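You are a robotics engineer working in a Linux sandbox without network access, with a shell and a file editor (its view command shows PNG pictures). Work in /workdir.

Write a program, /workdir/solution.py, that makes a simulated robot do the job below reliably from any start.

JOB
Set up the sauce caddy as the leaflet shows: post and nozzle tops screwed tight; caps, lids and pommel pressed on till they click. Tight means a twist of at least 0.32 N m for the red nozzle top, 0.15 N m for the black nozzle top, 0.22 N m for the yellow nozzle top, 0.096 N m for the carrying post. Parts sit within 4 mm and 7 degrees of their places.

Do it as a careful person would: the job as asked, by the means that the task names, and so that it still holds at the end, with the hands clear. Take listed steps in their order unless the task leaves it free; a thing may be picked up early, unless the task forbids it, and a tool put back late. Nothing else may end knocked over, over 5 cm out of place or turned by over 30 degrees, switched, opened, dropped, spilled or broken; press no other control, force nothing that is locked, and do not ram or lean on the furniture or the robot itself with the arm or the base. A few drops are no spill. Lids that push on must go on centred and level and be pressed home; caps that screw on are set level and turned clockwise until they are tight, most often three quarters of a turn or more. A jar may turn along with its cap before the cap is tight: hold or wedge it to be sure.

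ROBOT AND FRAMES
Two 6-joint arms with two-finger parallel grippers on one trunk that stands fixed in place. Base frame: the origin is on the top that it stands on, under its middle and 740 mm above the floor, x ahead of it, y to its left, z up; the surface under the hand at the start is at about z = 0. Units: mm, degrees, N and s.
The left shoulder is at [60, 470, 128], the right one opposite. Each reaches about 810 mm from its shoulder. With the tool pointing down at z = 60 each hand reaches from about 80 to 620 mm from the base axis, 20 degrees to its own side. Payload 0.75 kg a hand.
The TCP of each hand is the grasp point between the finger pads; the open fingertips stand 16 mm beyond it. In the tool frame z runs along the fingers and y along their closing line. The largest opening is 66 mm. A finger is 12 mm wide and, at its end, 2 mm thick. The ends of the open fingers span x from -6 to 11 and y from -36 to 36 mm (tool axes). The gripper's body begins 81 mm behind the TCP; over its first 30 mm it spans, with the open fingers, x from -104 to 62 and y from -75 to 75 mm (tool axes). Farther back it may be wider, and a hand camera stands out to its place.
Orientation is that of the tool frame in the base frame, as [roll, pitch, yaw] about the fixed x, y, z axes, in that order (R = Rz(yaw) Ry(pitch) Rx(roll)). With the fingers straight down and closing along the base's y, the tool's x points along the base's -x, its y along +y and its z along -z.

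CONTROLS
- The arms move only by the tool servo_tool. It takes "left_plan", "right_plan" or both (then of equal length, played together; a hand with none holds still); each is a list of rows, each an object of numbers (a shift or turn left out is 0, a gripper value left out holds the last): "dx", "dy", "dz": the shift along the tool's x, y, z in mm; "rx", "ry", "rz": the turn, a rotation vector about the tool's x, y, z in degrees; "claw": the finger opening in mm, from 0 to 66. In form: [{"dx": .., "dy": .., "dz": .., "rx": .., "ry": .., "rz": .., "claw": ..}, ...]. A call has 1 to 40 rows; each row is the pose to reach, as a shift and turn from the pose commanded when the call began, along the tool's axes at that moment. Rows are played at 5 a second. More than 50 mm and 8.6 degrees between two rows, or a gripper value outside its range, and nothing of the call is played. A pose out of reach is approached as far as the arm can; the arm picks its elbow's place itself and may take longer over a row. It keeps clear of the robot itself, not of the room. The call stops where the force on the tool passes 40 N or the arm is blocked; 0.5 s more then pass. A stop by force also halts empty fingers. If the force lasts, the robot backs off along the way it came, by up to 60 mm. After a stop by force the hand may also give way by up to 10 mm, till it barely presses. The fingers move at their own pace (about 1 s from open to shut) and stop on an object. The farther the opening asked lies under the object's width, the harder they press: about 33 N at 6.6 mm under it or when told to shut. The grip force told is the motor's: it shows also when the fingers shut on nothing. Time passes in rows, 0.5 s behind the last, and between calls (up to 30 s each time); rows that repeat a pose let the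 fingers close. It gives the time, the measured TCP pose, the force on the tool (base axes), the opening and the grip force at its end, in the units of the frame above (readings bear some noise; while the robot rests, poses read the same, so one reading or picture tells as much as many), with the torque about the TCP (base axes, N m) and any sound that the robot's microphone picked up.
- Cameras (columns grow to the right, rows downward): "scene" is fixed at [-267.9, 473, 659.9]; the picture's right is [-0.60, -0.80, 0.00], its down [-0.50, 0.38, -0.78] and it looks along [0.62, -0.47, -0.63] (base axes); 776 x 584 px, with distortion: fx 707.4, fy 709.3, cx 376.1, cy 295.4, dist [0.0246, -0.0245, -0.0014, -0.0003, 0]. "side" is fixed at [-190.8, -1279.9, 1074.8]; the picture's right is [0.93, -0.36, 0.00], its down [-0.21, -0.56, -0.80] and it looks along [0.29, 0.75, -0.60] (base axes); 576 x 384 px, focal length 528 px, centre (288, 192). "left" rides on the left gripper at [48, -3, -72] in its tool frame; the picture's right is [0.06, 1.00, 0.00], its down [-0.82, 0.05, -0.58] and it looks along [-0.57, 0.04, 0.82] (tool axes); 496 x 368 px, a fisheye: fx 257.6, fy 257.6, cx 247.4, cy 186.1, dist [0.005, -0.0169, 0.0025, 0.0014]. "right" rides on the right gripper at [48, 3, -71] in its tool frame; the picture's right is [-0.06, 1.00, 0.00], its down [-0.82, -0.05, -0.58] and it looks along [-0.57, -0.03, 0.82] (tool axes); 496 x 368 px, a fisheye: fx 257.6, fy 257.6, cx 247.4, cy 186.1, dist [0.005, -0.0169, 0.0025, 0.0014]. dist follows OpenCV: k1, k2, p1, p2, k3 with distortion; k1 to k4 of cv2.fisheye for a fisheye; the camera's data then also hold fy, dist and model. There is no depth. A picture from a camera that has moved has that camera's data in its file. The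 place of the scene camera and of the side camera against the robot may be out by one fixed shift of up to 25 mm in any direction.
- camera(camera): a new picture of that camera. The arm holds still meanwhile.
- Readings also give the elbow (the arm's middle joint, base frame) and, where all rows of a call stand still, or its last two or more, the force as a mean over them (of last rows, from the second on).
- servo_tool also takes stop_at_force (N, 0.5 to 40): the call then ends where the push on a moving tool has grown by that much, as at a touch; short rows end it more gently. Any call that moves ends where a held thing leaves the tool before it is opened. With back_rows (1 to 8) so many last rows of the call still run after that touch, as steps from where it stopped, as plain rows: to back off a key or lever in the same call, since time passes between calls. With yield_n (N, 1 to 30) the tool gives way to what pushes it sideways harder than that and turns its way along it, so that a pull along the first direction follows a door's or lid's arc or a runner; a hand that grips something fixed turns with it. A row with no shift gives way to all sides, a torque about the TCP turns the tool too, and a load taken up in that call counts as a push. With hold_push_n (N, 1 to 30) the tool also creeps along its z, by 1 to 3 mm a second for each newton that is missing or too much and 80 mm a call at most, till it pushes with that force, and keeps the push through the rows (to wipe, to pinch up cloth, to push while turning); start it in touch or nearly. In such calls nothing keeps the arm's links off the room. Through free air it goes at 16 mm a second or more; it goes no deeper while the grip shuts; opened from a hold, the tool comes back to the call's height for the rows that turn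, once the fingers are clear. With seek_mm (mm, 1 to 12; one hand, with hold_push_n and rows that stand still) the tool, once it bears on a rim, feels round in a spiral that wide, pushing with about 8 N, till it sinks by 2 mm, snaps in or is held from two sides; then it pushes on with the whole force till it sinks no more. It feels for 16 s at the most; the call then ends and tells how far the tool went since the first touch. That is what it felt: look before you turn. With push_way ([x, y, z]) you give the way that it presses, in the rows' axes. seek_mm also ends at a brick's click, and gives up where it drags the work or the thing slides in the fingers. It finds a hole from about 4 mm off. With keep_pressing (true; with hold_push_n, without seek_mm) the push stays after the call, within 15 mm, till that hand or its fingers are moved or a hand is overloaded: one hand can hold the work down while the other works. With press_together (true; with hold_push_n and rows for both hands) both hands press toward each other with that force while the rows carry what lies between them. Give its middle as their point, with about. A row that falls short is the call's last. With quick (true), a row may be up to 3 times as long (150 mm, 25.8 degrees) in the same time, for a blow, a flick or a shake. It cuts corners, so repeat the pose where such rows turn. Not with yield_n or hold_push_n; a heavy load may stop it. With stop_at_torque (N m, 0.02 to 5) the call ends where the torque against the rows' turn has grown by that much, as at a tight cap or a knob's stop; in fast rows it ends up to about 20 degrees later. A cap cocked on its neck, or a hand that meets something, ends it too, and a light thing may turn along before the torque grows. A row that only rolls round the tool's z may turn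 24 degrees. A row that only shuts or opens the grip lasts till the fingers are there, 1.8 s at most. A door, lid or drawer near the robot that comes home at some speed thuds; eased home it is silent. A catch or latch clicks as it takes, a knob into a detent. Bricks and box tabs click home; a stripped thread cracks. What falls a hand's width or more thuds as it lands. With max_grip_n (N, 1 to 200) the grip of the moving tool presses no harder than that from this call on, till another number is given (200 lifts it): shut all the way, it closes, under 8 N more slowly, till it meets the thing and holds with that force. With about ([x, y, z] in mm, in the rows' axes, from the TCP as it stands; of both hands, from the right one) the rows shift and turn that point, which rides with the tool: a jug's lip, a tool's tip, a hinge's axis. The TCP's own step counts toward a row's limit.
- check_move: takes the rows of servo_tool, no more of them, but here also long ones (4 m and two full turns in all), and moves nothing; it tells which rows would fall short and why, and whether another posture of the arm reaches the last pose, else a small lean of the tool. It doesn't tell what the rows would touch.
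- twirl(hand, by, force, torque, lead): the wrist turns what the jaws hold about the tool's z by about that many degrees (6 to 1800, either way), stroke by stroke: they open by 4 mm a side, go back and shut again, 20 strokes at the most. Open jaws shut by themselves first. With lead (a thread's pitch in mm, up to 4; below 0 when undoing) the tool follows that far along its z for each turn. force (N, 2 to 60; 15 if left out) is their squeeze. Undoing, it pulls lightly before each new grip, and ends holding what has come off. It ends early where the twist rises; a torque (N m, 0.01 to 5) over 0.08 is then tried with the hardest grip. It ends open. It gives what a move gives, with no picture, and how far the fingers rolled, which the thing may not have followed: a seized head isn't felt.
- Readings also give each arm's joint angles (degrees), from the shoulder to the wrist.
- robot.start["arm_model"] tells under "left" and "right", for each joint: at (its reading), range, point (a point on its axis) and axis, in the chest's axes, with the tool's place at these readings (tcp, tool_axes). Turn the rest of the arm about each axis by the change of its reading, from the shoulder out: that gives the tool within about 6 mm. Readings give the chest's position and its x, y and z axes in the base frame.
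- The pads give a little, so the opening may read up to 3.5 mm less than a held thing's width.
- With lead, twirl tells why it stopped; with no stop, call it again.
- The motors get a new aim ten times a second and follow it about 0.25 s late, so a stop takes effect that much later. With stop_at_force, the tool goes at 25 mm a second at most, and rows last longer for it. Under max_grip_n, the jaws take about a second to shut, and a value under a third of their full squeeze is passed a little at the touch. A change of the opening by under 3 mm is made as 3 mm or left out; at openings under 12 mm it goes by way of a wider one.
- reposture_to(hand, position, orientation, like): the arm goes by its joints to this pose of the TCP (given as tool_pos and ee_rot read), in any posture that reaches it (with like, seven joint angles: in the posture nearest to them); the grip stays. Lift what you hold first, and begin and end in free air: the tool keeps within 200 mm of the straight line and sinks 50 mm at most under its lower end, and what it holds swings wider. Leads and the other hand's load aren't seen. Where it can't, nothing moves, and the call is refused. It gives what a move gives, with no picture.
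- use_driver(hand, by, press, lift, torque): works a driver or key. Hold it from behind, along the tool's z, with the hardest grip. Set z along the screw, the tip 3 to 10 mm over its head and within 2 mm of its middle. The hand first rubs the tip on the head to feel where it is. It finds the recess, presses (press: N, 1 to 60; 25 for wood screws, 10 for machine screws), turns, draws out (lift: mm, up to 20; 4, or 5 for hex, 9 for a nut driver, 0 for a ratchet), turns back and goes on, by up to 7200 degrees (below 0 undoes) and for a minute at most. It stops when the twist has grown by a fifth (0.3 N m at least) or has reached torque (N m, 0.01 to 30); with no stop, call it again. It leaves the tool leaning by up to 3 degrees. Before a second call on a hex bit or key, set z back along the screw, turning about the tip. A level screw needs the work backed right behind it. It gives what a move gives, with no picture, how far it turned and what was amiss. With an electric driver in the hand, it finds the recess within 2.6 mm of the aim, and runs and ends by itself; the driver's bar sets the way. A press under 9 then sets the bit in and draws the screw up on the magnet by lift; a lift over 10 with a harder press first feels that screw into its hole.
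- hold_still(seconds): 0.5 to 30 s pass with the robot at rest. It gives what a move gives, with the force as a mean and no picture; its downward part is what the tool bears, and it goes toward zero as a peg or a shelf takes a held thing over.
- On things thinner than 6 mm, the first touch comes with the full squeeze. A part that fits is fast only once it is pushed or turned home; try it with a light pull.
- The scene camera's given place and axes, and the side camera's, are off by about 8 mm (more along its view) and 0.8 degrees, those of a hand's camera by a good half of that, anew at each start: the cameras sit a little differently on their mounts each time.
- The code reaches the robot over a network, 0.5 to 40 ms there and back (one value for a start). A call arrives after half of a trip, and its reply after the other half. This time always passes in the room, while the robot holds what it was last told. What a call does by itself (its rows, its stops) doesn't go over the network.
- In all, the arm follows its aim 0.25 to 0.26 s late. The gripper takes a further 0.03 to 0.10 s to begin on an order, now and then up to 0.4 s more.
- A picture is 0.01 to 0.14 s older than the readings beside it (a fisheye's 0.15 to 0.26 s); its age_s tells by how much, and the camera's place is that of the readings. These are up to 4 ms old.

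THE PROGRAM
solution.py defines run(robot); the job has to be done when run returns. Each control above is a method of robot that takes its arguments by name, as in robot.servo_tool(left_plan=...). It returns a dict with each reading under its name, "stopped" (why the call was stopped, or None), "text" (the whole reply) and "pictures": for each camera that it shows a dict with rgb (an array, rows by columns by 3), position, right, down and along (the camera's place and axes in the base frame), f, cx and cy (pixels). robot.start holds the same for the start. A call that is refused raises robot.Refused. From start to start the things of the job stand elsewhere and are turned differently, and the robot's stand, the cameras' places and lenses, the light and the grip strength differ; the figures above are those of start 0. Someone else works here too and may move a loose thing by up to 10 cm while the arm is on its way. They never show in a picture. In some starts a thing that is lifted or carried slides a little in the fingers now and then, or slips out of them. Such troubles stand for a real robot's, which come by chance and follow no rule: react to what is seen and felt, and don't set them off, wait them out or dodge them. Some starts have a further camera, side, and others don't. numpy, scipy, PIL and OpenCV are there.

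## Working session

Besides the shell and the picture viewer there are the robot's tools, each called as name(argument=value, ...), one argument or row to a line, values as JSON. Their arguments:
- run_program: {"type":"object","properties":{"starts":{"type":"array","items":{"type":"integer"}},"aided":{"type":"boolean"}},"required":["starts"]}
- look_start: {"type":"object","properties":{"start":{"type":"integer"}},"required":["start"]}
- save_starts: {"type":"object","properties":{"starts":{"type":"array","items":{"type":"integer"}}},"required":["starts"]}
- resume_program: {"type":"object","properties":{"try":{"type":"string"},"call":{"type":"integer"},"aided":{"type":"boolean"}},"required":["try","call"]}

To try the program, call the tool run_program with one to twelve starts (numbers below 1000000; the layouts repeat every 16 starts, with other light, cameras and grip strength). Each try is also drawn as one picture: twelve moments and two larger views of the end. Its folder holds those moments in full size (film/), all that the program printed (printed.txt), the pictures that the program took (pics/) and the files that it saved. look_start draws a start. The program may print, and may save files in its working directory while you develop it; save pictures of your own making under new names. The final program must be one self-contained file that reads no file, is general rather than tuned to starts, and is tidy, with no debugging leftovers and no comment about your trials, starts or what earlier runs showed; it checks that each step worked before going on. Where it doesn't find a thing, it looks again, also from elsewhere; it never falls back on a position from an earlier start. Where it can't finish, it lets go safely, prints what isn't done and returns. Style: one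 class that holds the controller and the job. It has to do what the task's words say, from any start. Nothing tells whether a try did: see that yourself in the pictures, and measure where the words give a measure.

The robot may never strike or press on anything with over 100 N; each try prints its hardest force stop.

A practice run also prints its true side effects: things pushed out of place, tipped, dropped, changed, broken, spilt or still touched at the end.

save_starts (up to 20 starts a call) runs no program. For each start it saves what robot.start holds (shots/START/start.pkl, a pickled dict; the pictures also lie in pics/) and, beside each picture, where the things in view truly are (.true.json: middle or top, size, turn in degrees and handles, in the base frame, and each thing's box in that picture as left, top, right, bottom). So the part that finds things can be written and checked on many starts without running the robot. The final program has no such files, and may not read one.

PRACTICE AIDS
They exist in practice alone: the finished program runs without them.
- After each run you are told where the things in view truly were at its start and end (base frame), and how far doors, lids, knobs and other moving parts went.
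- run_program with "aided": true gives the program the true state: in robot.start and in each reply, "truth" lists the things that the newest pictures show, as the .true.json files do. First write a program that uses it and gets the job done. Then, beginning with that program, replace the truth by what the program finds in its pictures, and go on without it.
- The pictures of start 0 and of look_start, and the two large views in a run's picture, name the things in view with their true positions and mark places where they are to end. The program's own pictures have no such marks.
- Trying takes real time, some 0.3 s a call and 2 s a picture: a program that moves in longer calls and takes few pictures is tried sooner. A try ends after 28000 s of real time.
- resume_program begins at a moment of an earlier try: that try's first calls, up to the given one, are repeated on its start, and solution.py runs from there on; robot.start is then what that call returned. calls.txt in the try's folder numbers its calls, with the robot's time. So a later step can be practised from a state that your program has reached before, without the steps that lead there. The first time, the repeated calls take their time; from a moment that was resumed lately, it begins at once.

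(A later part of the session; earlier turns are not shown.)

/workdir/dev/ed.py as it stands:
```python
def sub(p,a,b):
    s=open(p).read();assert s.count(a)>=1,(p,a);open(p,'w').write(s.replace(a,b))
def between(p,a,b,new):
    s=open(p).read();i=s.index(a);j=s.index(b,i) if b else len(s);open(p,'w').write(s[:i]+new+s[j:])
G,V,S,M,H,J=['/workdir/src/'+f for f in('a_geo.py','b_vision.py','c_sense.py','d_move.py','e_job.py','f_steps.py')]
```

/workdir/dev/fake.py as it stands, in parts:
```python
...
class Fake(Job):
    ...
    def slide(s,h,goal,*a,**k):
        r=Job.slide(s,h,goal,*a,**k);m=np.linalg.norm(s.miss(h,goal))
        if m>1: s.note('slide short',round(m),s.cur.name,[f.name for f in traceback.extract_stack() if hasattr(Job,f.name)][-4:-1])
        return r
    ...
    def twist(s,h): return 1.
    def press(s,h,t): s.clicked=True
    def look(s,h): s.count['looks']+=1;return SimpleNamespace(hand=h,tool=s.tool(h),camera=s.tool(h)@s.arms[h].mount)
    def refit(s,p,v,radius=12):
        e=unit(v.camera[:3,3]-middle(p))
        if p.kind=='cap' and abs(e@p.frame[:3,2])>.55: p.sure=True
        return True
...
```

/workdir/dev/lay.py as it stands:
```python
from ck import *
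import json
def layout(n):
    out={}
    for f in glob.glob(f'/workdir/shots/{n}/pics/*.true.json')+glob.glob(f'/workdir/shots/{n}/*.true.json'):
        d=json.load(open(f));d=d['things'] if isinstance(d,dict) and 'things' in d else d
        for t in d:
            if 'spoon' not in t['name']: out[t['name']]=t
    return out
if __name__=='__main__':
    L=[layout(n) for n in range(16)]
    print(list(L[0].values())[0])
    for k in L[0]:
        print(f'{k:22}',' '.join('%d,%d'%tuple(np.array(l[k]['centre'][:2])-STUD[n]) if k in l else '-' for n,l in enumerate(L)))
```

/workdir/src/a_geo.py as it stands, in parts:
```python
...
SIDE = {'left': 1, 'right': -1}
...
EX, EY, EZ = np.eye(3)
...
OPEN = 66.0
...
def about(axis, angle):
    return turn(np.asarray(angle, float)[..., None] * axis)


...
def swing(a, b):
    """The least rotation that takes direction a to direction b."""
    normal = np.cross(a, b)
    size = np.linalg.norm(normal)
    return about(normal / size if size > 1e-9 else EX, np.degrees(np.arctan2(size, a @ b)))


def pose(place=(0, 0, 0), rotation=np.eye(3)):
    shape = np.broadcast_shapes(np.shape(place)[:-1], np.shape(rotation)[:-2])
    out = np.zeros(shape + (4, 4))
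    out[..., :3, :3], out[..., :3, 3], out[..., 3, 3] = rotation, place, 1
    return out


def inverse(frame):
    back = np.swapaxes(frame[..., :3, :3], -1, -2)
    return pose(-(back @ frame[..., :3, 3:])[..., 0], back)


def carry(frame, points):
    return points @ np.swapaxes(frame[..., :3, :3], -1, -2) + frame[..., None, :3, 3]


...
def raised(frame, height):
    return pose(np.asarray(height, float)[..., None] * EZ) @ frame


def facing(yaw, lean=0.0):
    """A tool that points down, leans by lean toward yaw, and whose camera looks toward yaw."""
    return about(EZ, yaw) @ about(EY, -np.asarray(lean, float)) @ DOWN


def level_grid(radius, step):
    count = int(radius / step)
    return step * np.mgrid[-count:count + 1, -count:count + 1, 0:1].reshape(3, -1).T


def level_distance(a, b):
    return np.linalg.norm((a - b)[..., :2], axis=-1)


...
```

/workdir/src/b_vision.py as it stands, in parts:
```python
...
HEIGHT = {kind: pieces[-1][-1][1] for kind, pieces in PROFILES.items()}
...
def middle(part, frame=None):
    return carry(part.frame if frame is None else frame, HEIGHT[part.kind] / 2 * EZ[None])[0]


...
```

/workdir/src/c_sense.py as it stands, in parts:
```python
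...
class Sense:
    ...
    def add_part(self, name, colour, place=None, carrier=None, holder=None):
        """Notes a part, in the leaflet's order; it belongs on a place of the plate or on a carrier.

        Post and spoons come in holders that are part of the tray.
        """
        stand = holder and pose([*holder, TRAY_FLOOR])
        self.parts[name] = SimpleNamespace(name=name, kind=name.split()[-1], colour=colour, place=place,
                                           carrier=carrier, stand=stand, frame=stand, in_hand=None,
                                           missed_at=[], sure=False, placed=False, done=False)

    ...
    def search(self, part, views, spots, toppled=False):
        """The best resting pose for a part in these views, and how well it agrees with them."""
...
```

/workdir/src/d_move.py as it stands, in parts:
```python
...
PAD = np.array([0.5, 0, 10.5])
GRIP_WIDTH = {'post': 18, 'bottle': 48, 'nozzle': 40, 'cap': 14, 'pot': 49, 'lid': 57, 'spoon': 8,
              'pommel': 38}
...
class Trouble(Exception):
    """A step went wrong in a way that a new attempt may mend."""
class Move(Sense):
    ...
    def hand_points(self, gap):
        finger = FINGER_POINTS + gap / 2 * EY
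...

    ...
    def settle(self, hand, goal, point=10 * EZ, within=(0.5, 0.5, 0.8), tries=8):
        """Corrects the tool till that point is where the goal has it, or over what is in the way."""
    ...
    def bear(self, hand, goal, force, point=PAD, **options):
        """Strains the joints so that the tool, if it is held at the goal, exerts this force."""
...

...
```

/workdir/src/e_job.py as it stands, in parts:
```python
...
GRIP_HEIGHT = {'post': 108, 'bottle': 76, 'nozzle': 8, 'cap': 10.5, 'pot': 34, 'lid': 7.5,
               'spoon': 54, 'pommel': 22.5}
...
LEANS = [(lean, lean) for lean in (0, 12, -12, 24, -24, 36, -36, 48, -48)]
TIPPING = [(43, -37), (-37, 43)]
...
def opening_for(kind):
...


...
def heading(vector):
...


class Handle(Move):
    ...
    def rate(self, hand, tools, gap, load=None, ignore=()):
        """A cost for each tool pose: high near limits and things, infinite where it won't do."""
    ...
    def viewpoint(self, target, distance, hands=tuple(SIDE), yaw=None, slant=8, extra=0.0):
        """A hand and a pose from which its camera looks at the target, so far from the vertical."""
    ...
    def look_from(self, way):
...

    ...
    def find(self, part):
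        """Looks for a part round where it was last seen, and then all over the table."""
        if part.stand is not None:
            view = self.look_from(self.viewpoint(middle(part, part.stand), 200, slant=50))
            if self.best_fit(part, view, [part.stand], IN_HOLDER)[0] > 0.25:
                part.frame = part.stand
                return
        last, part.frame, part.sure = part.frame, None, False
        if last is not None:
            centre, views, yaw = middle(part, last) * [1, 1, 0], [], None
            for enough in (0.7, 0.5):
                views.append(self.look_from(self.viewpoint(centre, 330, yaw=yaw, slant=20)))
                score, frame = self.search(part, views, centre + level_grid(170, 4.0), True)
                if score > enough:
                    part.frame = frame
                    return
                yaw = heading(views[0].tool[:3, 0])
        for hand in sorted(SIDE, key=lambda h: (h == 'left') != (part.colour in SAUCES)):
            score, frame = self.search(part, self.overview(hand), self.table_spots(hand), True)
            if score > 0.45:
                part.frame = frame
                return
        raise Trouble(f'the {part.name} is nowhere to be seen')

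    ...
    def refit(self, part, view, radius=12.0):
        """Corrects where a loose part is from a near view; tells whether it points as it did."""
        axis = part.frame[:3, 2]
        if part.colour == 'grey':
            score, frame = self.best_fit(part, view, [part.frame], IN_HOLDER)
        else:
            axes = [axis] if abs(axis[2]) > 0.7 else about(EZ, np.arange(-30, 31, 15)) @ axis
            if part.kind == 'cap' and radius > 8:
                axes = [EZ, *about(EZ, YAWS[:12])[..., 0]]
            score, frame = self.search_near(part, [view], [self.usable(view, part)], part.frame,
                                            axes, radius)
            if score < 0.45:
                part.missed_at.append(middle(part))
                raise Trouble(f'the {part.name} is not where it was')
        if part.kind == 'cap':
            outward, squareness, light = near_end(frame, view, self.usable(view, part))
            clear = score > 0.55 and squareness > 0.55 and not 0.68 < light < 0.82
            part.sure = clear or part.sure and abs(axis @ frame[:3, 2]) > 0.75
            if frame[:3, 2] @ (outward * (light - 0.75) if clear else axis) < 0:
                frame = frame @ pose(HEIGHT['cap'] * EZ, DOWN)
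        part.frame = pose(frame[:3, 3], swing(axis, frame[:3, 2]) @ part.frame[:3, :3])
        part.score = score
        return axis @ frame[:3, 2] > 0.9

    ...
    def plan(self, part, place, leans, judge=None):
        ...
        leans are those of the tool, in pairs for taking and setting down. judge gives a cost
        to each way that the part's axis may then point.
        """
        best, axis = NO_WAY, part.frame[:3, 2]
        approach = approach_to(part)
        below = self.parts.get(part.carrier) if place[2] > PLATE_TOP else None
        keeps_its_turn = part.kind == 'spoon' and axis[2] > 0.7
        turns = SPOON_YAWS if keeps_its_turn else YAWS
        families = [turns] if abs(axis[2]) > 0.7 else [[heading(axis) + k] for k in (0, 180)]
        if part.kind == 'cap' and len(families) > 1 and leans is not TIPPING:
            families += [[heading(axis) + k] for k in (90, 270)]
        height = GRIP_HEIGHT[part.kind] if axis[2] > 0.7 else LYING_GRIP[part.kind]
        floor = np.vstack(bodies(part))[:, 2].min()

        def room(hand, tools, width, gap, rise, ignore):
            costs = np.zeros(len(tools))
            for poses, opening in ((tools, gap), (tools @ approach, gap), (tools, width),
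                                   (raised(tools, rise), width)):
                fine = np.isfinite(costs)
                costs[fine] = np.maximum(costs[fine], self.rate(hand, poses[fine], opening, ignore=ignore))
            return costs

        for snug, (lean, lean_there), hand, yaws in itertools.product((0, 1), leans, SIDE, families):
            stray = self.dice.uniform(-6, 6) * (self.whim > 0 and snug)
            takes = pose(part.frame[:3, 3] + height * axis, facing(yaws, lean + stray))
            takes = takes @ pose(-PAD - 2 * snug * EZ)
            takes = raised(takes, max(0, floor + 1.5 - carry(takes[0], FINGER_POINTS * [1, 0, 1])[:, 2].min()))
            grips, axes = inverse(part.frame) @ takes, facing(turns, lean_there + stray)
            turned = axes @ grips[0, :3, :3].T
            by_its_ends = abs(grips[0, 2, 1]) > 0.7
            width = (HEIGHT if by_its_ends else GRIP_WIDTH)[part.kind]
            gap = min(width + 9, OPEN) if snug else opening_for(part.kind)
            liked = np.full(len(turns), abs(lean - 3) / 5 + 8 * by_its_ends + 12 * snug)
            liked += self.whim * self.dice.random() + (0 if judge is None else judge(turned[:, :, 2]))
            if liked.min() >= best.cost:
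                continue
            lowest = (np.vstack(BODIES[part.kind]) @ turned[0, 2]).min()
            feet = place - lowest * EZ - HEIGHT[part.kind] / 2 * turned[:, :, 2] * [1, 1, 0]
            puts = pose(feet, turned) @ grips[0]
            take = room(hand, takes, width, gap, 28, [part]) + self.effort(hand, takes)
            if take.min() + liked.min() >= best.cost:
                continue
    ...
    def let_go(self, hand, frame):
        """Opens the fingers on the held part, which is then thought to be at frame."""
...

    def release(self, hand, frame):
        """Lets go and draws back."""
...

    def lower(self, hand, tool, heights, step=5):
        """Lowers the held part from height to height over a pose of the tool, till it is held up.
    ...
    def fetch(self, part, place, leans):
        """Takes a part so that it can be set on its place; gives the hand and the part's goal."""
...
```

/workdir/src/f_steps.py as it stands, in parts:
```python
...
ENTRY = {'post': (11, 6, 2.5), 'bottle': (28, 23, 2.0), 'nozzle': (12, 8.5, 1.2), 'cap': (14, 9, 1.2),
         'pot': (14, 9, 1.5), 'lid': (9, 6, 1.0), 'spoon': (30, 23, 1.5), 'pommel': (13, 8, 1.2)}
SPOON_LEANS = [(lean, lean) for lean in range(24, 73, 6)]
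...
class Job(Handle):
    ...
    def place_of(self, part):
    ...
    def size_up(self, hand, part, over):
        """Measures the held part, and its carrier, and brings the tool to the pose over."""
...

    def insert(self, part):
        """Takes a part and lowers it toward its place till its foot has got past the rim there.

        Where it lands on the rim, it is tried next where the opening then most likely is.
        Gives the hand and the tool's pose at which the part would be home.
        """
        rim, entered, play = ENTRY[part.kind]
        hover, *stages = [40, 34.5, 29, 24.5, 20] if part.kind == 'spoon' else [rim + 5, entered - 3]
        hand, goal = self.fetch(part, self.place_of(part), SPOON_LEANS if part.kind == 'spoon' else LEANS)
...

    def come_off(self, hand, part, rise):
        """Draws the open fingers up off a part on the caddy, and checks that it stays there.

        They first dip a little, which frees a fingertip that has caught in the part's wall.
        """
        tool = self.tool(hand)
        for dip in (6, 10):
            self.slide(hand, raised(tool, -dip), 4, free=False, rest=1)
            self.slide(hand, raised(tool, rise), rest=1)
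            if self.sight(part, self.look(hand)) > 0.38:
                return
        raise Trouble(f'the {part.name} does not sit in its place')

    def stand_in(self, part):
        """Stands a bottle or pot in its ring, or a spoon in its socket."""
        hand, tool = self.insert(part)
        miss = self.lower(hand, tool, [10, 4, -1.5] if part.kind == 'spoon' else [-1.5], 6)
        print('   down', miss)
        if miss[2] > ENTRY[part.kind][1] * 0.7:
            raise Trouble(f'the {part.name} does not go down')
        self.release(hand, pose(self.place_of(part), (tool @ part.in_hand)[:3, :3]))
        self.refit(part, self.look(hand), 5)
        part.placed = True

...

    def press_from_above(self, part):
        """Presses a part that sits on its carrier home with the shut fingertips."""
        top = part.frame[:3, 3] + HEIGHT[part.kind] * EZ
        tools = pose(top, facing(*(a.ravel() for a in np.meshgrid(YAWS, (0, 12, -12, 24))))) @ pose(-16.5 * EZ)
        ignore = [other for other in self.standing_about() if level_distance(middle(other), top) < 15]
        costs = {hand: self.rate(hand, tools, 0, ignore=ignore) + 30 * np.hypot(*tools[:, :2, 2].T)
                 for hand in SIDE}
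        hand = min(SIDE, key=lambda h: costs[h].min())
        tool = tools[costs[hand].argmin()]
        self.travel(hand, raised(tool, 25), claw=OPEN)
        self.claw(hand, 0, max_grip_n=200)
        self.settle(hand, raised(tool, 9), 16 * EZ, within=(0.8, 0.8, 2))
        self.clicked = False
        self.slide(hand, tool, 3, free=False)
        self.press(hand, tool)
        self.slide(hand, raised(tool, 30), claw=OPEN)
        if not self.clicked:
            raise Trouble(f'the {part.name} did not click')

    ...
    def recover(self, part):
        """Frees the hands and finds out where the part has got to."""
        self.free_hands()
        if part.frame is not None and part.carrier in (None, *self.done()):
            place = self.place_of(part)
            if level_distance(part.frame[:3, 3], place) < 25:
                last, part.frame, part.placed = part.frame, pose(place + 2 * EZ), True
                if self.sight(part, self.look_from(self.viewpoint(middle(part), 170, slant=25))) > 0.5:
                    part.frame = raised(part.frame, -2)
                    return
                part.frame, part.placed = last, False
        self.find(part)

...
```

View /workdir/tmp/a.png

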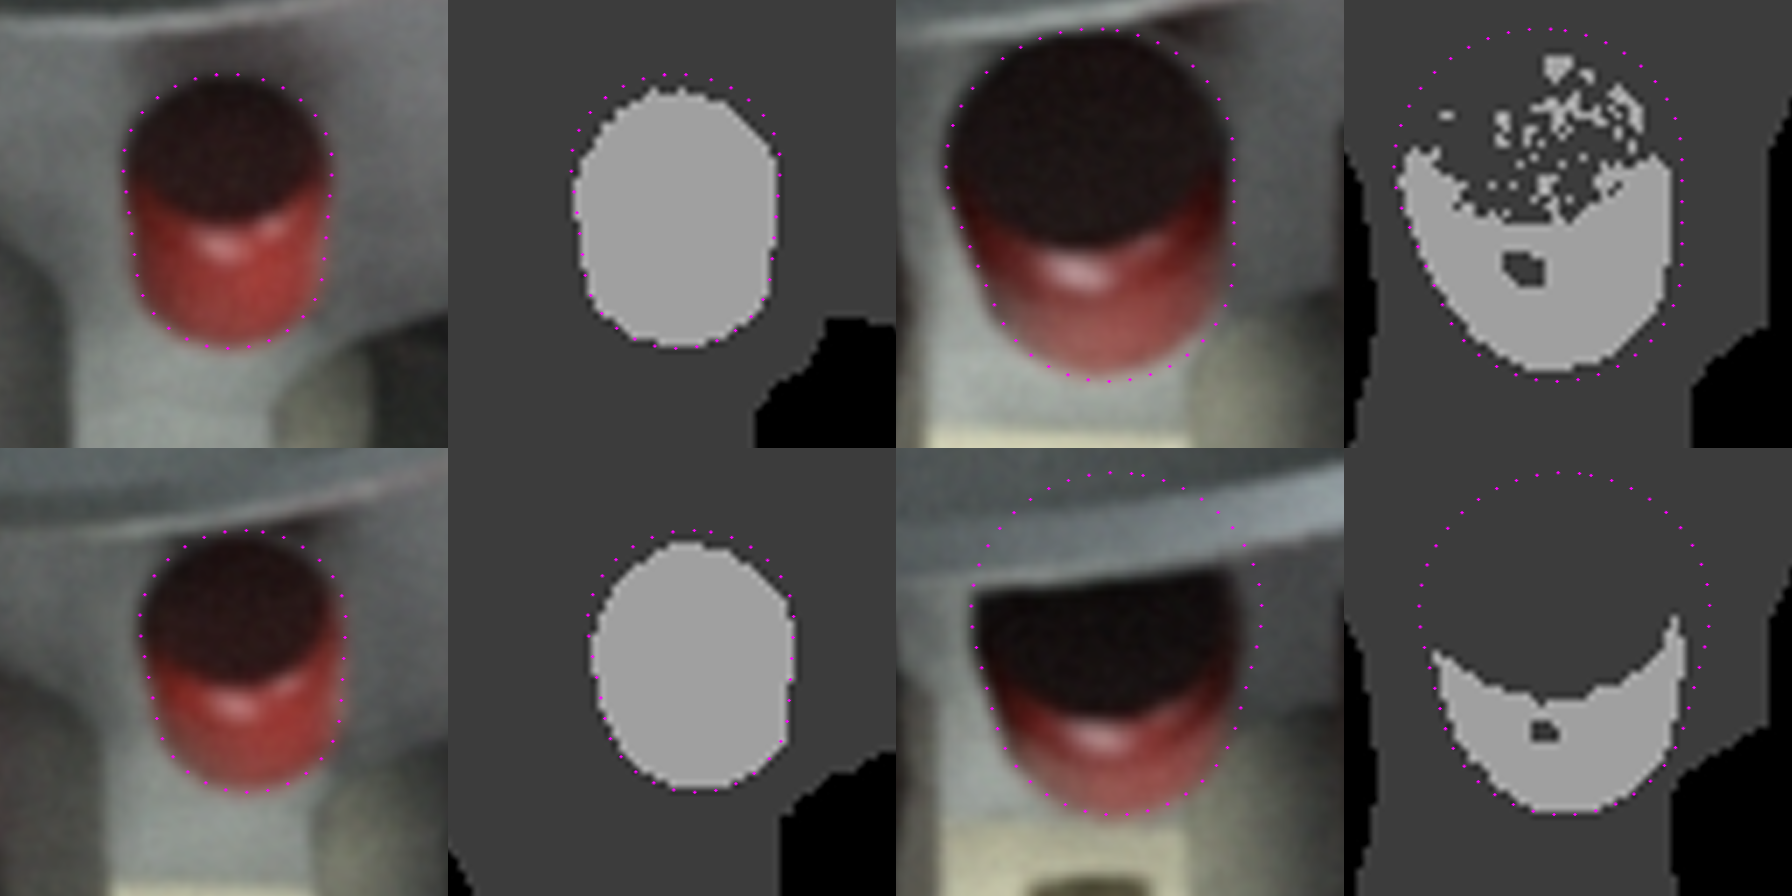

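```bash
cd /workdir/dev; python - <<'EOF'
from ed import *
sub(S,"missed_at=[], sure=False, placed=False, done=False)","last_seen=None, seen_close=False, missed_at=[], sure=False,\n                                           placed=False, done=False)")
sub(H,'''        last, part.frame, part.sure = part.frame, None, False
        if last is not None:
            centre, views, yaw = middle(part, last) * [1, 1, 0], [], None
            for enough in (0.7, 0.5):
                views.append(self.look_from(self.viewpoint(centre, 330, yaw=yaw, slant=20)))
''','''        if part.frame is not None:
            part.last_seen = middle(part) * [1, 1, 0]
        part.frame, part.sure, part.seen_close = None, False, False
        if part.last_seen is not None:
            centre, views, yaw = part.last_seen, [], None
            for distance, enough in ((330, 0.7), (270, 0.5)):
                views.append(self.look_from(self.viewpoint(centre, distance, yaw=yaw, slant=20)))
''')
sub(H,'''            if score < 0.45:
                part.missed_at.append(middle(part))
                raise Trouble(f'the {part.name} is not where it was')
''','''            if score < 0.45:
                if not part.seen_close:
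                    part.missed_at.append(middle(part))
                elif radius < 8 and score > 0.2:
                    return True
                raise Trouble(f'the {part.name} is not where it was')
            part.seen_close = True
''')
sub(H,'''        """Corrects where a loose part is from a near view; tells whether it points as it did."""
''','''        """Corrects where a loose part is from a near view; tells whether it points as it did.

        In the nearest views, those with a small radius, the hand's shadow may half hide it.
        """
''')
between(H,"        families = [turns] if","        height = GRIP_HEIGHT",'''        families = [turns] if abs(axis[2]) > 0.7 else [[heading(axis) + k] for k in (0, 180)]
        styles = [(False, 0), (True, 0)]  # whether the grip is a snug one, and its tilt about the part
        if part.kind == 'cap' and len(families) > 1:
            styles += [(True, 14), (True, -14)]
            families += [[heading(axis) + k] for k in (90, 270) if leans is not TIPPING]
''')
between(H,"        for snug, (lean, lean_there)","            liked += self.whim",'''        for (snug, tilt), (lean, lean_there), hand, yaws in itertools.product(styles, leans, SIDE, families):
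            stray = self.dice.uniform(-6, 6) * (self.whim > 0 and snug)
            takes = pose(part.frame[:3, 3] + height * axis, about(axis, tilt) @ facing(yaws, lean + stray))
            takes = takes @ pose(-PAD - 2 * snug * EZ)
            by_its_ends = abs(takes[0, :3, 1] @ axis) > 0.7
            width = (HEIGHT if by_its_ends else GRIP_WIDTH)[part.kind]
            gap = min(width + 9, OPEN) if snug else opening_for(part.kind)
            takes = raised(takes, max(0, floor + 1.5 - carry(takes[0], self.hand_points(gap))[:, 2].min()))
            grips, axes = inverse(part.frame) @ takes, facing(turns, lean_there + stray)
            turned = axes @ grips[0, :3, :3].T
            liked = np.full(len(turns), abs(lean - 3) / 5 + 8 * by_its_ends + 12 * snug + abs(tilt) / 3)
''')
between(J,"    def insert(self","    def come_off",'''    def insert(self, part, go_home):
        """Takes a part and lowers it past the rim of its place; go_home does the rest of the way.

        Where it lands on the rim, or does not get home, it is tried next where the opening then
        most likely is. Gives the hand, which still holds the part.
        """
        rim, entered, play = ENTRY[part.kind]
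        hover, *stages = [40, 34.5, 29, 24.5, 20] if part.kind == 'spoon' else [rim + 5, entered - 3]
        hand, goal = self.fetch(part, self.place_of(part), SPOON_LEANS if part.kind == 'spoon' else LEANS)
        offsets = level_grid(4 * play, play / 3)
        chances = (1 + np.sum(offsets ** 2, axis=1) / (1.3 * play) ** 2) ** -2.5

        def fits(spots):
            return np.exp(-(level_distance(spots[..., None, :], offsets) / play) ** 4)

        def tool_at(offset):
            return pose(self.place_of(part) + offset, goal[:3, :3]) @ inverse(part.in_hand)

        self.clicked = False
        for _ in range(5):
            self.size_up(hand, part, tool_at((hover + 9) * EZ))
            for _ in range(3):
                offset = offsets[(fits(offsets) @ chances).argmax()]
                tool, foot = tool_at(offset), part.in_hand[:3, 3]
                self.settle(hand, raised(tool, hover), foot, within=(0.6, 0.6, 2.5), tries=6)
                spot = offset + self.miss(hand, tool, foot)
                miss = self.lower(hand, tool, stages)
                print('   entered', offset, spot, miss)
                past_rim = miss[2] < entered or self.clicked
                if past_rim and go_home(hand, pose(miss * [1, 1, 0]) @ tool):
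                    return hand
                chances *= 1 - 0.8 * fits(spot)
                self.slide(hand, raised(tool, hover + 7), rest=1)
                if past_rim:
                    break
        raise Trouble(f'the {part.name} does not go in')

''')
between(J,"    def stand_in(self","    def press_from_above",'''    def sink(self, hand, tool):
        """Lowers the held part till it bears on its place; tells whether it got that far."""
        kind = self.arms[hand].held.kind
        heights = {'spoon': [10, 4, -1.5], 'nozzle': [3], 'post': [-1]}.get(kind, [-1.5])
        miss = self.lower(hand, tool, heights, 3 if kind in ('nozzle', 'post') else 6)
        print('   down', miss)
        return miss[2] < ENTRY[kind][1] * (1 if kind in ('nozzle', 'post') else 0.7)

    def stand_in(self, part):
        """Stands a bottle or pot in its ring, or a spoon in its socket."""
        hand = self.insert(part, self.sink)
        axes = (self.tool(hand) @ part.in_hand)[:3, :3]
        self.release(hand, pose(self.place_of(part), swing(axes[:, 2], EZ) @ axes))
        self.refit(part, self.look(hand), 5)
        part.placed = True

    def set_on_thread(self, part):
        hand = self.insert(part, self.sink)
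        self.let_go(hand, pose(self.place_of(part) + 5 * EZ * (part.kind == 'nozzle')))
        part.placed = True

    def press(self, hand, tool):
        """Pushes harder and harder toward this pose of the tool; tells whether something clicked."""
        self.slide(hand, raised(tool, 1), 3, free=False)
        for force in (6, 11, 16, 21, 26, 31, 36):
            height = self.miss(hand, tool)[2]
            print('   press', force, self.miss(hand, tool), self.now[hand + '_force'], self.clicked)
            if self.clicked or height < -8:
                break
            self.bear(hand, raised(tool, height), -force * EZ, rest=2)
        return self.clicked

    def press_on(self, part):
        """Sets a cap, lid or pommel on its carrier and presses it with the fingers round it."""
        hand = self.insert(part, self.press)
        self.let_go(hand, pose(self.place_of(part)))
        part.placed = part.clicked = True
        self.come_off(hand, part, 22)

''')
sub(J,'''        self.slide(hand, tool, 3, free=False)
        self.press(hand, tool)
        self.slide(hand, raised(tool, 30), claw=OPEN)
        if not self.clicked:
            raise''','''        part.clicked |= self.press(hand, tool)
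        self.slide(hand, raised(tool, 30), claw=OPEN)
        if not part.clicked:
            raise''')
sub(S,"placed=False, done=False)","placed=False, clicked=False, done=False)")
sub(J,"part.frame, part.placed = last, False","part.frame, part.placed, part.clicked = last, False, False")
sub('fake.py',"def press(s,h,t): s.clicked=True","def press(s,h,t): s.slide(h,t);return True")
EOF
python names.py; cat ../runs/03[78]_*/out.txt | grep -E "^>mount|   down|   press" | python -c "
import sys,re,collections
D=collections.defaultdict(list);cur=None;last=None
for l in sys.stdin:
    if l[0]=='>': cur=l.split(' [')[0].split()[-1];continue
    z=float(re.search(r'\[(.*?)\]',l).group(1).split()[2])
    if 'down' in l: D[cur+' down'].append(z)
    elif 'True' in l: D[cur+' force'].append(int(l.split()[1])-5);D[cur+' z'].append(z)
for k,v in D.items(): print(k,sorted(v))"
```

```text
missing attrs set() | unused methods {'finish'} | unused globals set()
post down [-2.1, -1.0, 0.0, 1.2, 1.5, 1.6, 1.8, 2.0, 2.2, 2.4, 2.8, 3.4]
bottle down [-0.5, -0.4, -0.1, -0.1, -0.1, -0.1, -0.1, -0.1, 0.1, 0.1, 0.1, 0.1, 0.1, 0.2, 0.2, 0.2, 0.2, 0.3, 0.3, 0.3, 0.3, 0.4, 0.4, 0.5, 0.5, 0.5, 0.5, 0.6, 0.7, 0.7, 0.9, 0.9, 0.9, 1.0, 1.8, 2.8]
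nozzle down [4.0, 4.4, 4.5, 4.6, 4.7, 4.7, 4.7, 4.7, 4.8, 4.8, 4.9, 5.0, 5.1, 5.1, 5.1, 5.1, 5.2, 5.2, 5.2, 5.2, 5.3, 5.3, 5.3, 5.4, 5.4, 5.5, 5.5, 5.5, 5.7, 5.9, 6.0, 6.0, 6.2, 6.7, 8.6]
cap force [6, 6, 6, 6, 6, 6, 6, 6, 6, 6, 6, 6, 6, 6, 6, 6, 6, 6, 6, 6, 6, 6, 6, 11, 11, 11, 11, 11, 11, 11, 11]
cap z [-2.1, -2.0, -1.6, -1.6, -1.1, -1.0, -0.7, -0.6, -0.5, -0.4, -0.3, -0.3, -0.3, -0.2, 0.0, 0.1, 0.1, 0.1, 0.2, 0.2, 0.2, 0.3, 0.4, 0.4, 0.5, 0.6, 0.6, 0.7, 0.7, 1.2, 1.3]
pot down [-1.8, -1.0, -1.0, -0.4, -0.3, -0.3, -0.2, -0.2, -0.1, 0.0, -0.0, 0.0, 0.0, 0.1, 0.1, 0.1, 0.1, 0.1, 0.2, 0.2, 0.4, 0.4, 0.4, 0.5, 0.5, 0.8, 0.8, 0.8, 0.8, 0.9, 1.4, 1.8, 4.7]
lid force [6, 6, 11, 11, 11, 11, 11, 11, 11, 11, 11, 11, 11, 11, 11, 11, 11, 11, 11, 11, 11, 11, 11, 11, 11, 11, 11, 11, 11, 11, 11, 16, 16]
lid z [-2.5, -1.3, -0.8, -0.6, -0.6, -0.6, -0.5, -0.5, -0.5, -0.4, -0.4, -0.3, -0.3, -0.2, -0.1, -0.1, -0.1, -0.1, -0.1, 0.0, 0.0, 0.2, 0.2, 0.4, 0.4, 0.4, 0.4, 1.0, 1.0, 1.1, 1.2, 1.6, 1.7]
spoon down [-0.9, -0.5, -0.5, -0.4, -0.3, 0.0, 0.1, 0.2, 0.2, 0.2, 0.3, 0.3, 0.4, 0.5, 0.5, 0.8, 0.8, 0.9, 0.9, 0.9, 1.0, 1.1, 1.1, 1.3, 1.3, 1.4, 1.6, 1.9, 19.4]
pommel force [11, 11, 16, 16, 16, 16, 16, 16, 21, 21, 31]
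pommel z [-24.1, -1.5, -1.2, -0.8, -0.8, -0.8, -0.7, -0.6, -0.5, -0.4, -0.2]
```

```bash
cd /workdir; for r in runs/03[78]_*; do grep -A22 "^>mount pommel" $r/out.txt | grep -E "press|entered|sight|check_hold|stopped" | cut -c1-120 | sed "s|^|${r##*t} |"; done | head -120
```

```text
0   check_hold right -> 0.86 <[-2.4 -0.2 32.7] z[ -0.1   0.  -57.3]> [1214]
0    entered [0. 0. 0.] [-0.3  0.6  4.6]
0    press 6 [-0.2  0.3  1.7] [7.5, 13.8, 5.4] False
0    press 11 [-0.2  0.2  1.1] [-5.1, -7.5, 4.8] False
0    press 16 [-0.2  0.3  0.9] [-0.5, -1.4, 15.7] False
0    press 21 [-0.7 -0.2 -0.2] [-1.1, -1.4, 19.3] True
0   sight pommel -> 0.92 <[  1.   0. 176.] z[ 0.   0.  57.3]> [1225]
0   check_hold left -> 0.93 <[-0.5  0.  17.5] z[-11.9  -0.  -56. ]> [1236]
0   sight black bottle -> 0.68 <[50.6 38.8 15. ] z[-0.   0.  57.3]> [1236]
0    entered [0. 0. 0.] [-1.  -0.8  5.3]
12   check_hold right -> 0.79 <[ 9.   0.3 34.3] z[-13.   -0.  -55.8]> [1090]
12    entered [0. 0. 0.] [-1.8 -1.2  7.7]
12    press 6 [-0.9 -0.8  6.4] [9.3, 19.5, 6.1] False
12    press 11 [-2.8 -3.5  2. ] [-5.1, -11.0, -2.5] False
12    press 16 [-2.7 -3.6  1.8] [-4.4, -7.0, 7.6] False
12    press 21 [-2.6 -3.6  1.5] [1.9, 4.8, 20.0] False
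12    press 26 [-2.8 -4.   0.2] [-4.5, -5.9, 16.3] False
12    press 31 [-3.6 -5.1 -5.5] [2.6, 3.8, 22.8] False
12    press 36 [ -5.1  -7.9 -24.1] [5.4, 9.1, 22.3] True
12   sight pommel -> 0.55 <[ -2.4  -1.3 176. ] z[ 0.   0.  57.3]> [1104]
14   check_hold right -> 0.79 <[ 2.6  0.7 36.6] z[-12.1  -0.  -56. ]> [1052]
14    entered [0. 0. 0.] [ 0.7 -0.7  7.1]
14    press 6 [-0.1 -0.8  2.1] [5.0, 11.5, 1.3] False
14    press 11 [-0.5 -1.4  0.6] [2.1, 1.1, 4.6] False
14    press 16 [-0.6 -1.4  0.4] [2.6, 6.6, 13.1] False
14    press 21 [-0.8 -2.1 -0.1] [3.7, 6.1, 18.7] False
14    press 26 [-0.9 -2.1 -1.2] [4.6, 11.9, 23.4] True
14   sight pommel -> 0.47 <[ -0.4   0.7 176. ] z[ 0.   0.  57.3]> [1065]
15   check_hold right -> 0.74 <[ 5.4 -0.2 33.3] z[-12.   0. -56.]> [869]
15    entered [0. 0. 0.] [0.1 0.4 5.5]
15    press 6 [-0.  -0.1  0.7] [7.5, 16.6, 5.8] False
15    press 11 [-0.2 -0.5  0.6] [0.1, 3.2, 12.0] False
15    press 16 [-0.5 -0.9 -0.5] [-0.5, 3.5, 15.6] True
15   sight pommel -> 0.88 <[ -0.   -1.2 176. ] z[ 0.   0.  57.3]> [884]
3   check_hold right -> 0.81 <[ 0.2  0.5 32.6] z[  0.2  -0.  -57.3]> [989]
3    entered [0. 0. 0.] [ 0.1 -1.3  7.8]
3    press 6 [-0.1 -0.1  1.9] [8.0, 15.5, 5.0] False
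3    press 11 [-0.4 -0.3  0.2] [2.1, 4.9, 12.1] False
3    press 16 [-0.4 -0.3  0.1] [0.4, 1.2, 15.5] False
3    press 21 [-0.1 -0.6 -0.8] [0.7, 3.8, 22.4] True
3   sight pommel -> 0.96 <[ -0.5   2.5 176. ] z[ 0.   0.  57.3]> [999]
7   check_hold right -> 0.77 <[ 3.6 -0.4 30.1] z[-11.9  -0.  -56. ]> [705]
7    entered [0. 0. 0.] [-1.1 -0.   5.8]
7    press 6 [-0.5 -0.   2. ] [1.3, 3.0, 4.4] False
7    press 11 [-0.8 -0.2  0.9] [0.9, 7.4, 10.3] False
7    press 16 [-0.6 -0.4  0.6] [2.4, 9.6, 18.5] False
7    press 21 [-0.2 -0.2 -0.4] [-0.9, 6.5, 18.3] True
7   sight pommel -> 0.80 <[ -0.3   1.4 176. ] z[ 0.   0.  57.3]> [715]
9   check_hold right -> 0.83 <[ 3.5 -0.5 31.8] z[-11.9   0.  -56.1]> [993]
9    entered [0. 0. 0.] [-1.3  0.9  7.4]
9    press 6 [0.8 0.5 3.1] [1.5, -0.3, 4.1] False
9    press 11 [ 0.5 -0.9  0.5] [-1.5, -7.0, 2.2] False
9    press 16 [ 0.5 -1.   0.3] [5.5, 6.5, 17.0] False
9    press 21 [ 0.9 -1.  -0.6] [7.1, 10.1, 21.2] True
9   sight pommel -> 0.71 <[ -2.4  -1.3 176. ] z[ 0.   0.  57.3]> [1004]
16   check_hold right -> 0.83 <[ 0.2 -0.5 30.4] z[  0.1   0.  -57.3]> [981]
16    entered [0. 0. 0.] [ 0.5  0.2 15.6] [0.4 0.1 7.9]
16    press 6 [-0.  -0.9  1.3] [0.1, 1.4, 0.9] False
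16    press 11 [-0.3 -1.   0.4] [2.5, 4.8, 10.1] False
16    press 16 [-0.3 -1.   0.3] [0.1, 0.4, 10.8] False
16    press 21 [-0.3 -1.1  0.1] [5.0, 9.8, 21.7] False
16    press 26 [-0.2 -0.4 -0.7] [2.7, 6.5, 20.0] True
16   sight pommel -> 0.95 <[ -1.2  -4.2 176. ] z[ 0.   0.  57.3]> [992]
22   check_hold right -> 0.83 <[ 4.5 -0.2 32.9] z[-12.1   0.  -56. ]> [729]
22    entered [0. 0. 0.] [-0.7 -0.1 16.1] [-0.7  0.4  2.5]
22    press 6 [-0.3 -0.5  1.1] [11.1, 13.8, 5.3] False
22    press 11 [-1.  -1.2  1.2] [-5.1, -4.0, 5.6] False
22    press 16 [-0.9 -1.4  0.9] [-4.7, -2.6, 11.4] False
22    press 21 [-0.8 -1.3 -0.8] [-0.5, 3.8, 17.9] True
22   sight pommel -> 0.92 <[ -2.8  -3.  176. ] z[ 0.   0.  57.3]> [744]
25   check_hold right -> 0.81 <[ 5.2  0.  30. ] z[-11.9   0.  -56. ]> [770]
25    entered [0. 0. 0.] [ 0.4  0.1 19.4] [-0.2 -0.5  2.6]
25    press 6 [-0.1 -0.   0.4] [7.8, 16.2, 6.4] False
25    press 11 [-0.2 -0.5  0.2] [5.5, 10.6, 16.9] False
25    press 16 [-0.  -1.4 -0.1] [4.5, 11.4, 21.1] False
25    press 21 [ 0.3 -1.  -0.8] [0.9, 1.8, 16.8] True
25   sight pommel -> 0.88 <[ -1.9  -0.3 176. ] z[ 0.   0.  57.3]> [780]
28   check_hold right -> 0.85 <[ 9.2 -0.3 27.8] z[-23.2   0.  -52.4]> [744]
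28    entered [0. 0. 0.] [ 0.5 -0.5 16.7] [0.7 0.4 3.2]
28    press 6 [-0.3  0.1  1.3] [10.0, 13.6, 4.0] False
28    press 11 [-0.1 -1.  -0.1] [2.5, 4.1, 11.6] False
28    press 16 [-0.7 -1.3 -1.5] [5.3, 11.5, 21.2] True
28   sight pommel -> 0.87 <[ -1.4  -0.4 176. ] z[ 0.   0.  57.3]> [754]
```

```bash
cd /workdir/dev; python - <<'EOF'
from ed import *
between(J,"    def press_on(self","    def press_from_above",'''    def press_on(self, part):
        """Sets a cap, lid or pommel on its carrier and presses it with the fingers round it.

        The pommel may slide through the fingers first; then it is left on its pin.
        """
        hand = self.insert(part, lambda hand, tool: self.press(hand, tool) or part.kind == 'pommel')
        self.let_go(hand, pose(self.place_of(part)))
        part.placed, part.clicked = True, self.clicked
        self.come_off(hand, part, 22)
        if not part.clicked:
            raise Trouble(f'the {part.name} did not click')

''')
EOF
python names.py; export OMP_NUM_THREADS=1 OPENBLAS_NUM_THREADS=1; time python fake.py "list(range(16))" | cut -c1-200
```

```text
missing attrs set() | unused methods {'finish'} | unused globals set()
0 [277. -55.] left=[] takes=26 blind=0 T=726 cpu=53 ['r3/-45', 'r7/96', 'r10/96', 'r11/96']
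     TROUBLE mount yellow cap the yellow cap did not click [ 50. -40. 156.]
     TROUBLE mount black cap the black cap did not click [ 50.  40. 156.]
     TROUBLE mount red cap the red cap did not click [ 50. 120. 156.]
     TROUBLE mount green lid the green lid did not click [-50. 120.  56.]
     TROUBLE mount orange lid the orange lid did not click [-50.  40.  56.]
     TROUBLE mount blue lid the blue lid did not click [-50. -40.  56.]
1 [277. -55.] left=[] takes=28 blind=0 T=765 cpu=33 ['r3/45', 'r7/96', 'r10/96', 'r11/96']
     TROUBLE mount yellow cap the yellow cap did not click [ 50. -40. 156.]
     TROUBLE mount black cap the black cap did not click [ 50.  40. 156.]
     TROUBLE mount red cap the red cap did not click [ 50. 120. 156.]
     TROUBLE mount green lid the green lid did not click [-50. 120.  56.]
     TROUBLE mount orange lid the orange lid did not click [-50.  40.  56.]
     TROUBLE mount blue lid the blue lid did not click [-50. -40.  56.]
2 [277. -55.] left=[] takes=26 blind=0 T=747 cpu=59 ['r3/-45', 'r7/96', 'r10/96', 'r11/96']
     TROUBLE mount yellow cap the yellow cap did not click [ 50. -40. 156.]
     TROUBLE mount black cap the black cap did not click [ 50.  40. 156.]
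     TROUBLE mount red cap the red cap did not click [ 50. 120. 156.]
     TROUBLE mount green lid the green lid did not click [-50. 120.  56.]
     TROUBLE mount orange lid the orange lid did not click [-50.  40.  56.]
     TROUBLE mount blue lid the blue lid did not click [-50. -40.  56.]
3 [277. -55.] left=[] takes=28 blind=0 T=765 cpu=151 ['r3/45', 'r7/96', 'r10/96', 'r11/96']
     TROUBLE mount yellow cap there is no way to take the yellow cap [123.  34.  16.]
     TROUBLE mount black cap the black cap did not click [ 50.  40. 156.]
     TROUBLE mount red cap the red cap did not click [ 50. 120. 156.]
     TROUBLE mount green lid the green lid did not click [-50. 120.  56.]
     TROUBLE mount orange lid the orange lid did not click [-50.  40.  56.]
     TROUBLE mount blue lid the blue lid did not click [-50. -40.  56.]
4 [277. -55.] left=[] takes=27 blind=1 T=782 cpu=45 ['r3/45', 'r7/96', 'r10/96', 'r11/96']
     TROUBLE mount yellow cap the yellow cap did not click [ 50. -40. 156.]
     TROUBLE mount black cap the black cap did not click [ 50.  40. 156.]
     TROUBLE mount red cap the red cap did not click [ 50. 120. 156.]
     TROUBLE mount green lid the green lid did not click [-50. 120.  56.]
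     TROUBLE mount orange lid the orange lid did not click [-50.  40.  56.]
     TROUBLE mount blue lid the blue lid did not click [-50. -40.  56.]
5 [ 327. -105.] left=[] takes=26 blind=0 T=735 cpu=55 ['r3/45', 'r7/96', 'r10/96', 'r11/96']
     TROUBLE mount yellow cap the yellow cap did not click [ 50. -40. 156.]
     TROUBLE mount black cap the black cap did not click [ 50.  40. 156.]
     TROUBLE mount red cap the red cap did not click [ 50. 120. 156.]
     TROUBLE mount green lid the green lid did not click [-50. 120.  56.]
     TROUBLE mount orange lid the orange lid did not click [-50.  40.  56.]
     TROUBLE mount blue lid the blue lid did not click [-50. -40.  56.]
6 [327. -55.] left=[] takes=28 blind=0 T=785 cpu=56 ['r4/45', 'r7/93', 'r11/96', 'r14/96']
     TROUBLE mount yellow cap the yellow cap did not click [ 50. -40. 156.]
     TROUBLE mount black cap the black cap did not click [ 50.  40. 156.]
     TROUBLE mount red cap the red cap did not click [ 50. 120. 156.]
     TROUBLE mount green lid the green lid did not click [-50. 120.  56.]
     TROUBLE mount orange lid the orange lid did not click [-50.  40.  56.]
     TROUBLE mount blue lid the blue lid did not click [-50. -40.  56.]
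7 [227.  -5.] left=[] takes=25 blind=0 T=732 cpu=96 ['r3/-30', 'r9/96', 'r10/96', 'r11/96']
     TROUBLE mount yellow cap the yellow cap did not click [ 50. -40. 156.]
     TROUBLE mount black cap the black cap did not click [ 50.  40. 156.]
     TROUBLE mount red cap the red cap did not click [ 50. 120. 156.]
     TROUBLE mount green lid the green lid did not click [-50. 120.  56.]
     TROUBLE mount orange lid the orange lid did not click [-50.  40.  56.]
     TROUBLE mount blue lid the blue lid did not click [-50. -40.  56.]
8 [ 327. -105.] left=[] takes=27 blind=0 T=736 cpu=38 ['r3/15', 'r7/96', 'r10/96', 'r11/96']
     TROUBLE mount yellow cap the yellow cap did not click [ 50. -40. 156.]
     TROUBLE mount black cap the black cap did not click [ 50.  40. 156.]
     TROUBLE mount red cap the red cap did not click [ 50. 120. 156.]
     TROUBLE mount green lid the green lid did not click [-50. 120.  56.]
     TROUBLE mount orange lid the orange lid did not click [-50.  40.  56.]
     TROUBLE mount blue lid the blue lid did not click [-50. -40.  56.]
9 [277.  -5.] left=[] takes=29 blind=0 T=805 cpu=72 ['r4/45', 'r9/93', 'r11/96', 'r15/96']
     TROUBLE mount yellow cap the yellow cap did not click [ 50. -40. 156.]
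     TROUBLE mount black cap the black cap did not click [ 50.  40. 156.]
     TROUBLE mount red cap the red cap did not click [ 50. 120. 156.]
     TROUBLE mount green lid the green lid did not click [-50. 120.  56.]
     TROUBLE mount orange lid the orange lid did not click [-50.  40.  56.]
     TROUBLE mount blue lid the blue lid did not click [-50. -40.  56.]
10 [277. -55.] left=[] takes=27 blind=0 T=761 cpu=32 ['r3/-45', 'r7/96', 'r10/96', 'r12/96']
     TROUBLE mount yellow cap the yellow cap did not click [ 50. -40. 156.]
     TROUBLE mount black cap the black cap did not click [ 50.  40. 156.]
     TROUBLE mount red cap the red cap did not click [ 50. 120. 156.]
     TROUBLE mount green lid the green lid did not click [-50. 120.  56.]
     TROUBLE mount orange lid the orange lid did not click [-50.  40.  56.]
     TROUBLE mount blue lid the blue lid did not click [-50. -40.  56.]
11 [277.  45.] left=[] takes=24 blind=0 T=713 cpu=31 ['l6/-30', 'r12/93', 'r14/96', 'r34/93']
     TROUBLE mount yellow cap the yellow cap did not click [ 50. -40. 156.]
     TROUBLE mount black cap the black cap did not click [ 50.  40. 156.]
     TROUBLE mount red cap the red cap did not click [ 50. 120. 156.]
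     TROUBLE mount green lid the green lid did not click [-50. 120.  56.]
     TROUBLE mount orange lid the orange lid did not click [-50.  40.  56.]
     TROUBLE mount blue lid the blue lid did not click [-50. -40.  56.]
12 [327.  -5.] left=[] takes=25 blind=0 T=709 cpu=50 ['r6/45', 'r11/93', 'r14/93', 'r30/96']
     TROUBLE mount yellow cap the yellow cap did not click [ 50. -40. 156.]
     TROUBLE mount black cap the black cap did not click [ 50.  40. 156.]
     TROUBLE mount red cap the red cap did not click [ 50. 120. 156.]
     TROUBLE mount green lid the green lid did not click [-50. 120.  56.]
     TROUBLE mount orange lid the orange lid did not click [-50.  40.  56.]
     TROUBLE mount blue lid the blue lid did not click [-50. -40.  56.]
13 [291. -69.] left=[] takes=26 blind=0 T=752 cpu=38 ['r3/-45', 'r7/96', 'r10/96', 'r11/96']
     TROUBLE mount yellow cap the yellow cap did not click [ 50. -40. 156.]
     TROUBLE mount black cap the black cap did not click [ 50.  40. 156.]
     TROUBLE mount red cap the red cap did not click [ 50. 120. 156.]
     TROUBLE mount green lid the green lid did not click [-50. 120.  56.]
     TROUBLE mount orange lid the orange lid did not click [-50.  40.  56.]
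     TROUBLE mount blue lid the blue lid did not click [-50. -40.  56.]
14 [277.  -5.] left=['pommel'] takes=27 blind=0 T=804 cpu=87 ['r4/45', 'r9/93', 'r11/96', 'r14/96']
     TROUBLE mount yellow cap the yellow cap did not click [ 50. -40. 156.]
     TROUBLE mount black cap the black cap did not click [ 50.  40. 156.]
     TROUBLE mount red cap the red cap did not click [ 50. 120. 156.]
     TROUBLE mount green lid the green lid did not click [-50. 120.  56.]
     TROUBLE mount orange lid the orange lid did not click [-50.  40.  56.]
     TROUBLE mount blue lid the blue lid did not click [-50. -40.  56.]
15 [227.  -5.] left=[] takes=25 blind=1 T=729 cpu=44 ['r3/60', 'r9/96', 'r10/96', 'r12/96']
     TROUBLE mount yellow cap the yellow cap did not click [ 50. -40. 156.]
     TROUBLE mount black cap the black cap did not click [ 50.  40. 156.]
     TROUBLE mount red cap the red cap did not click [ 50. 120. 156.]
     TROUBLE mount green lid the green lid did not click [-50. 120.  56.]
     TROUBLE mount orange lid the orange lid did not click [-50.  40.  56.]
     TROUBLE mount blue lid the blue lid did not click [-50. -40.  56.]
real	8m9.820s
user	15m20.799s
sys	0m14.667s
```

```bash
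cd /workdir/dev; sed -i 's/def press(s,h,t): s.slide(h,t);return True/def press(s,h,t): s.slide(h,t);s.clicked=s.cur.kind!="pommel" or s.cur.placed;return s.clicked/' fake.py; export OMP_NUM_THREADS=1 OPENBLAS_NUM_THREADS=1; time python fake.py "[14,3]" | cut -c1-250
```

```text
14 [277.  -5.] left=['pommel'] takes=27 blind=0 T=716 cpu=91 ['r4/45', 'r7/96', 'r11/96', 'r14/96']
     TROUBLE mount pommel the pommel did not click [  0.   0. 192.]
     NOWAY ['persist', 'mount', 'press_from_above'] right [[ 66.  26.  42.  -2. 101.   5.]
 [ 66.  47.  11.  -1. 123. -70.]] [20. -6.] [63.1 28.3] 66.0 66.0
     TROUBLE mount pommel no clear way for the arm [  0.   0. 192.]
     NOWAY ['persist', 'mount', 'press_from_above'] right [[ 45. -20.  99.  -1. 103.  44.]
 [ 66.  47.  11.  -1. 123. -70.]] [18. -6.] [85.4 28.3] 66.0 66.0
     NOWAY ['persist', 'mount', 'press_from_above'] right [[ 67.  10.  69.  -4.  78.   6.]
 [ 66.  47.  11.  -1. 123. -70.]] [43. -6.] [62.5 28.3] 66.0 66.0
     NOWAY ['persist', 'mount', 'press_from_above'] right [[ 74.  15.  62. -18.  86.  42.]
 [ 66.  47.  11.  -1. 123. -70.]] [35. -6.] [62.5 28.3] 66.0 66.0
3 [277. -55.] left=[] takes=28 blind=0 T=688 cpu=157 ['r3/45', 'r7/96', 'r10/96', 'r11/96']
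     TROUBLE mount yellow cap there is no way to take the yellow cap [123.  34.  16.]
     TROUBLE mount pommel the pommel did not click [  0.   0. 192.]
real	2m37.519s
user	4m4.256s
sys	0m2.263s
```

```bash
cd /workdir/dev; python - <<'EOF'
from ed import *
sub(J,'''        costs = {hand: self.rate(hand, tools, 0, ignore=ignore) + 30 * np.hypot(*tools[:, :2, 2].T)
                 for hand in SIDE}
''','''        costs = {hand: self.rate(hand, tools, 0, ignore=ignore) + self.rate(hand, raised(tools, 25), OPEN)
                 + 30 * np.hypot(*tools[:, :2, 2].T) for hand in SIDE}
''')
EOF
export OMP_NUM_THREADS=1 OPENBLAS_NUM_THREADS=1; python fake.py "[14,11]" | cut -c1-250; python names.py; cp -r ../src ../tmp/src_039
```

```text
14 [277.  -5.] left=[] takes=27 blind=0 T=704 cpu=96 ['r4/45', 'r7/96', 'r11/96', 'r14/96']
     TROUBLE mount pommel the pommel did not click [  0.   0. 192.]
11 [277.  45.] left=[] takes=24 blind=0 T=626 cpu=33 ['l6/-30', 'r9/93', 'r14/96', 'r34/93']
     TROUBLE mount pommel the pommel did not click [  0.   0. 192.]
missing attrs set() | unused methods {'finish'} | unused globals set()
```

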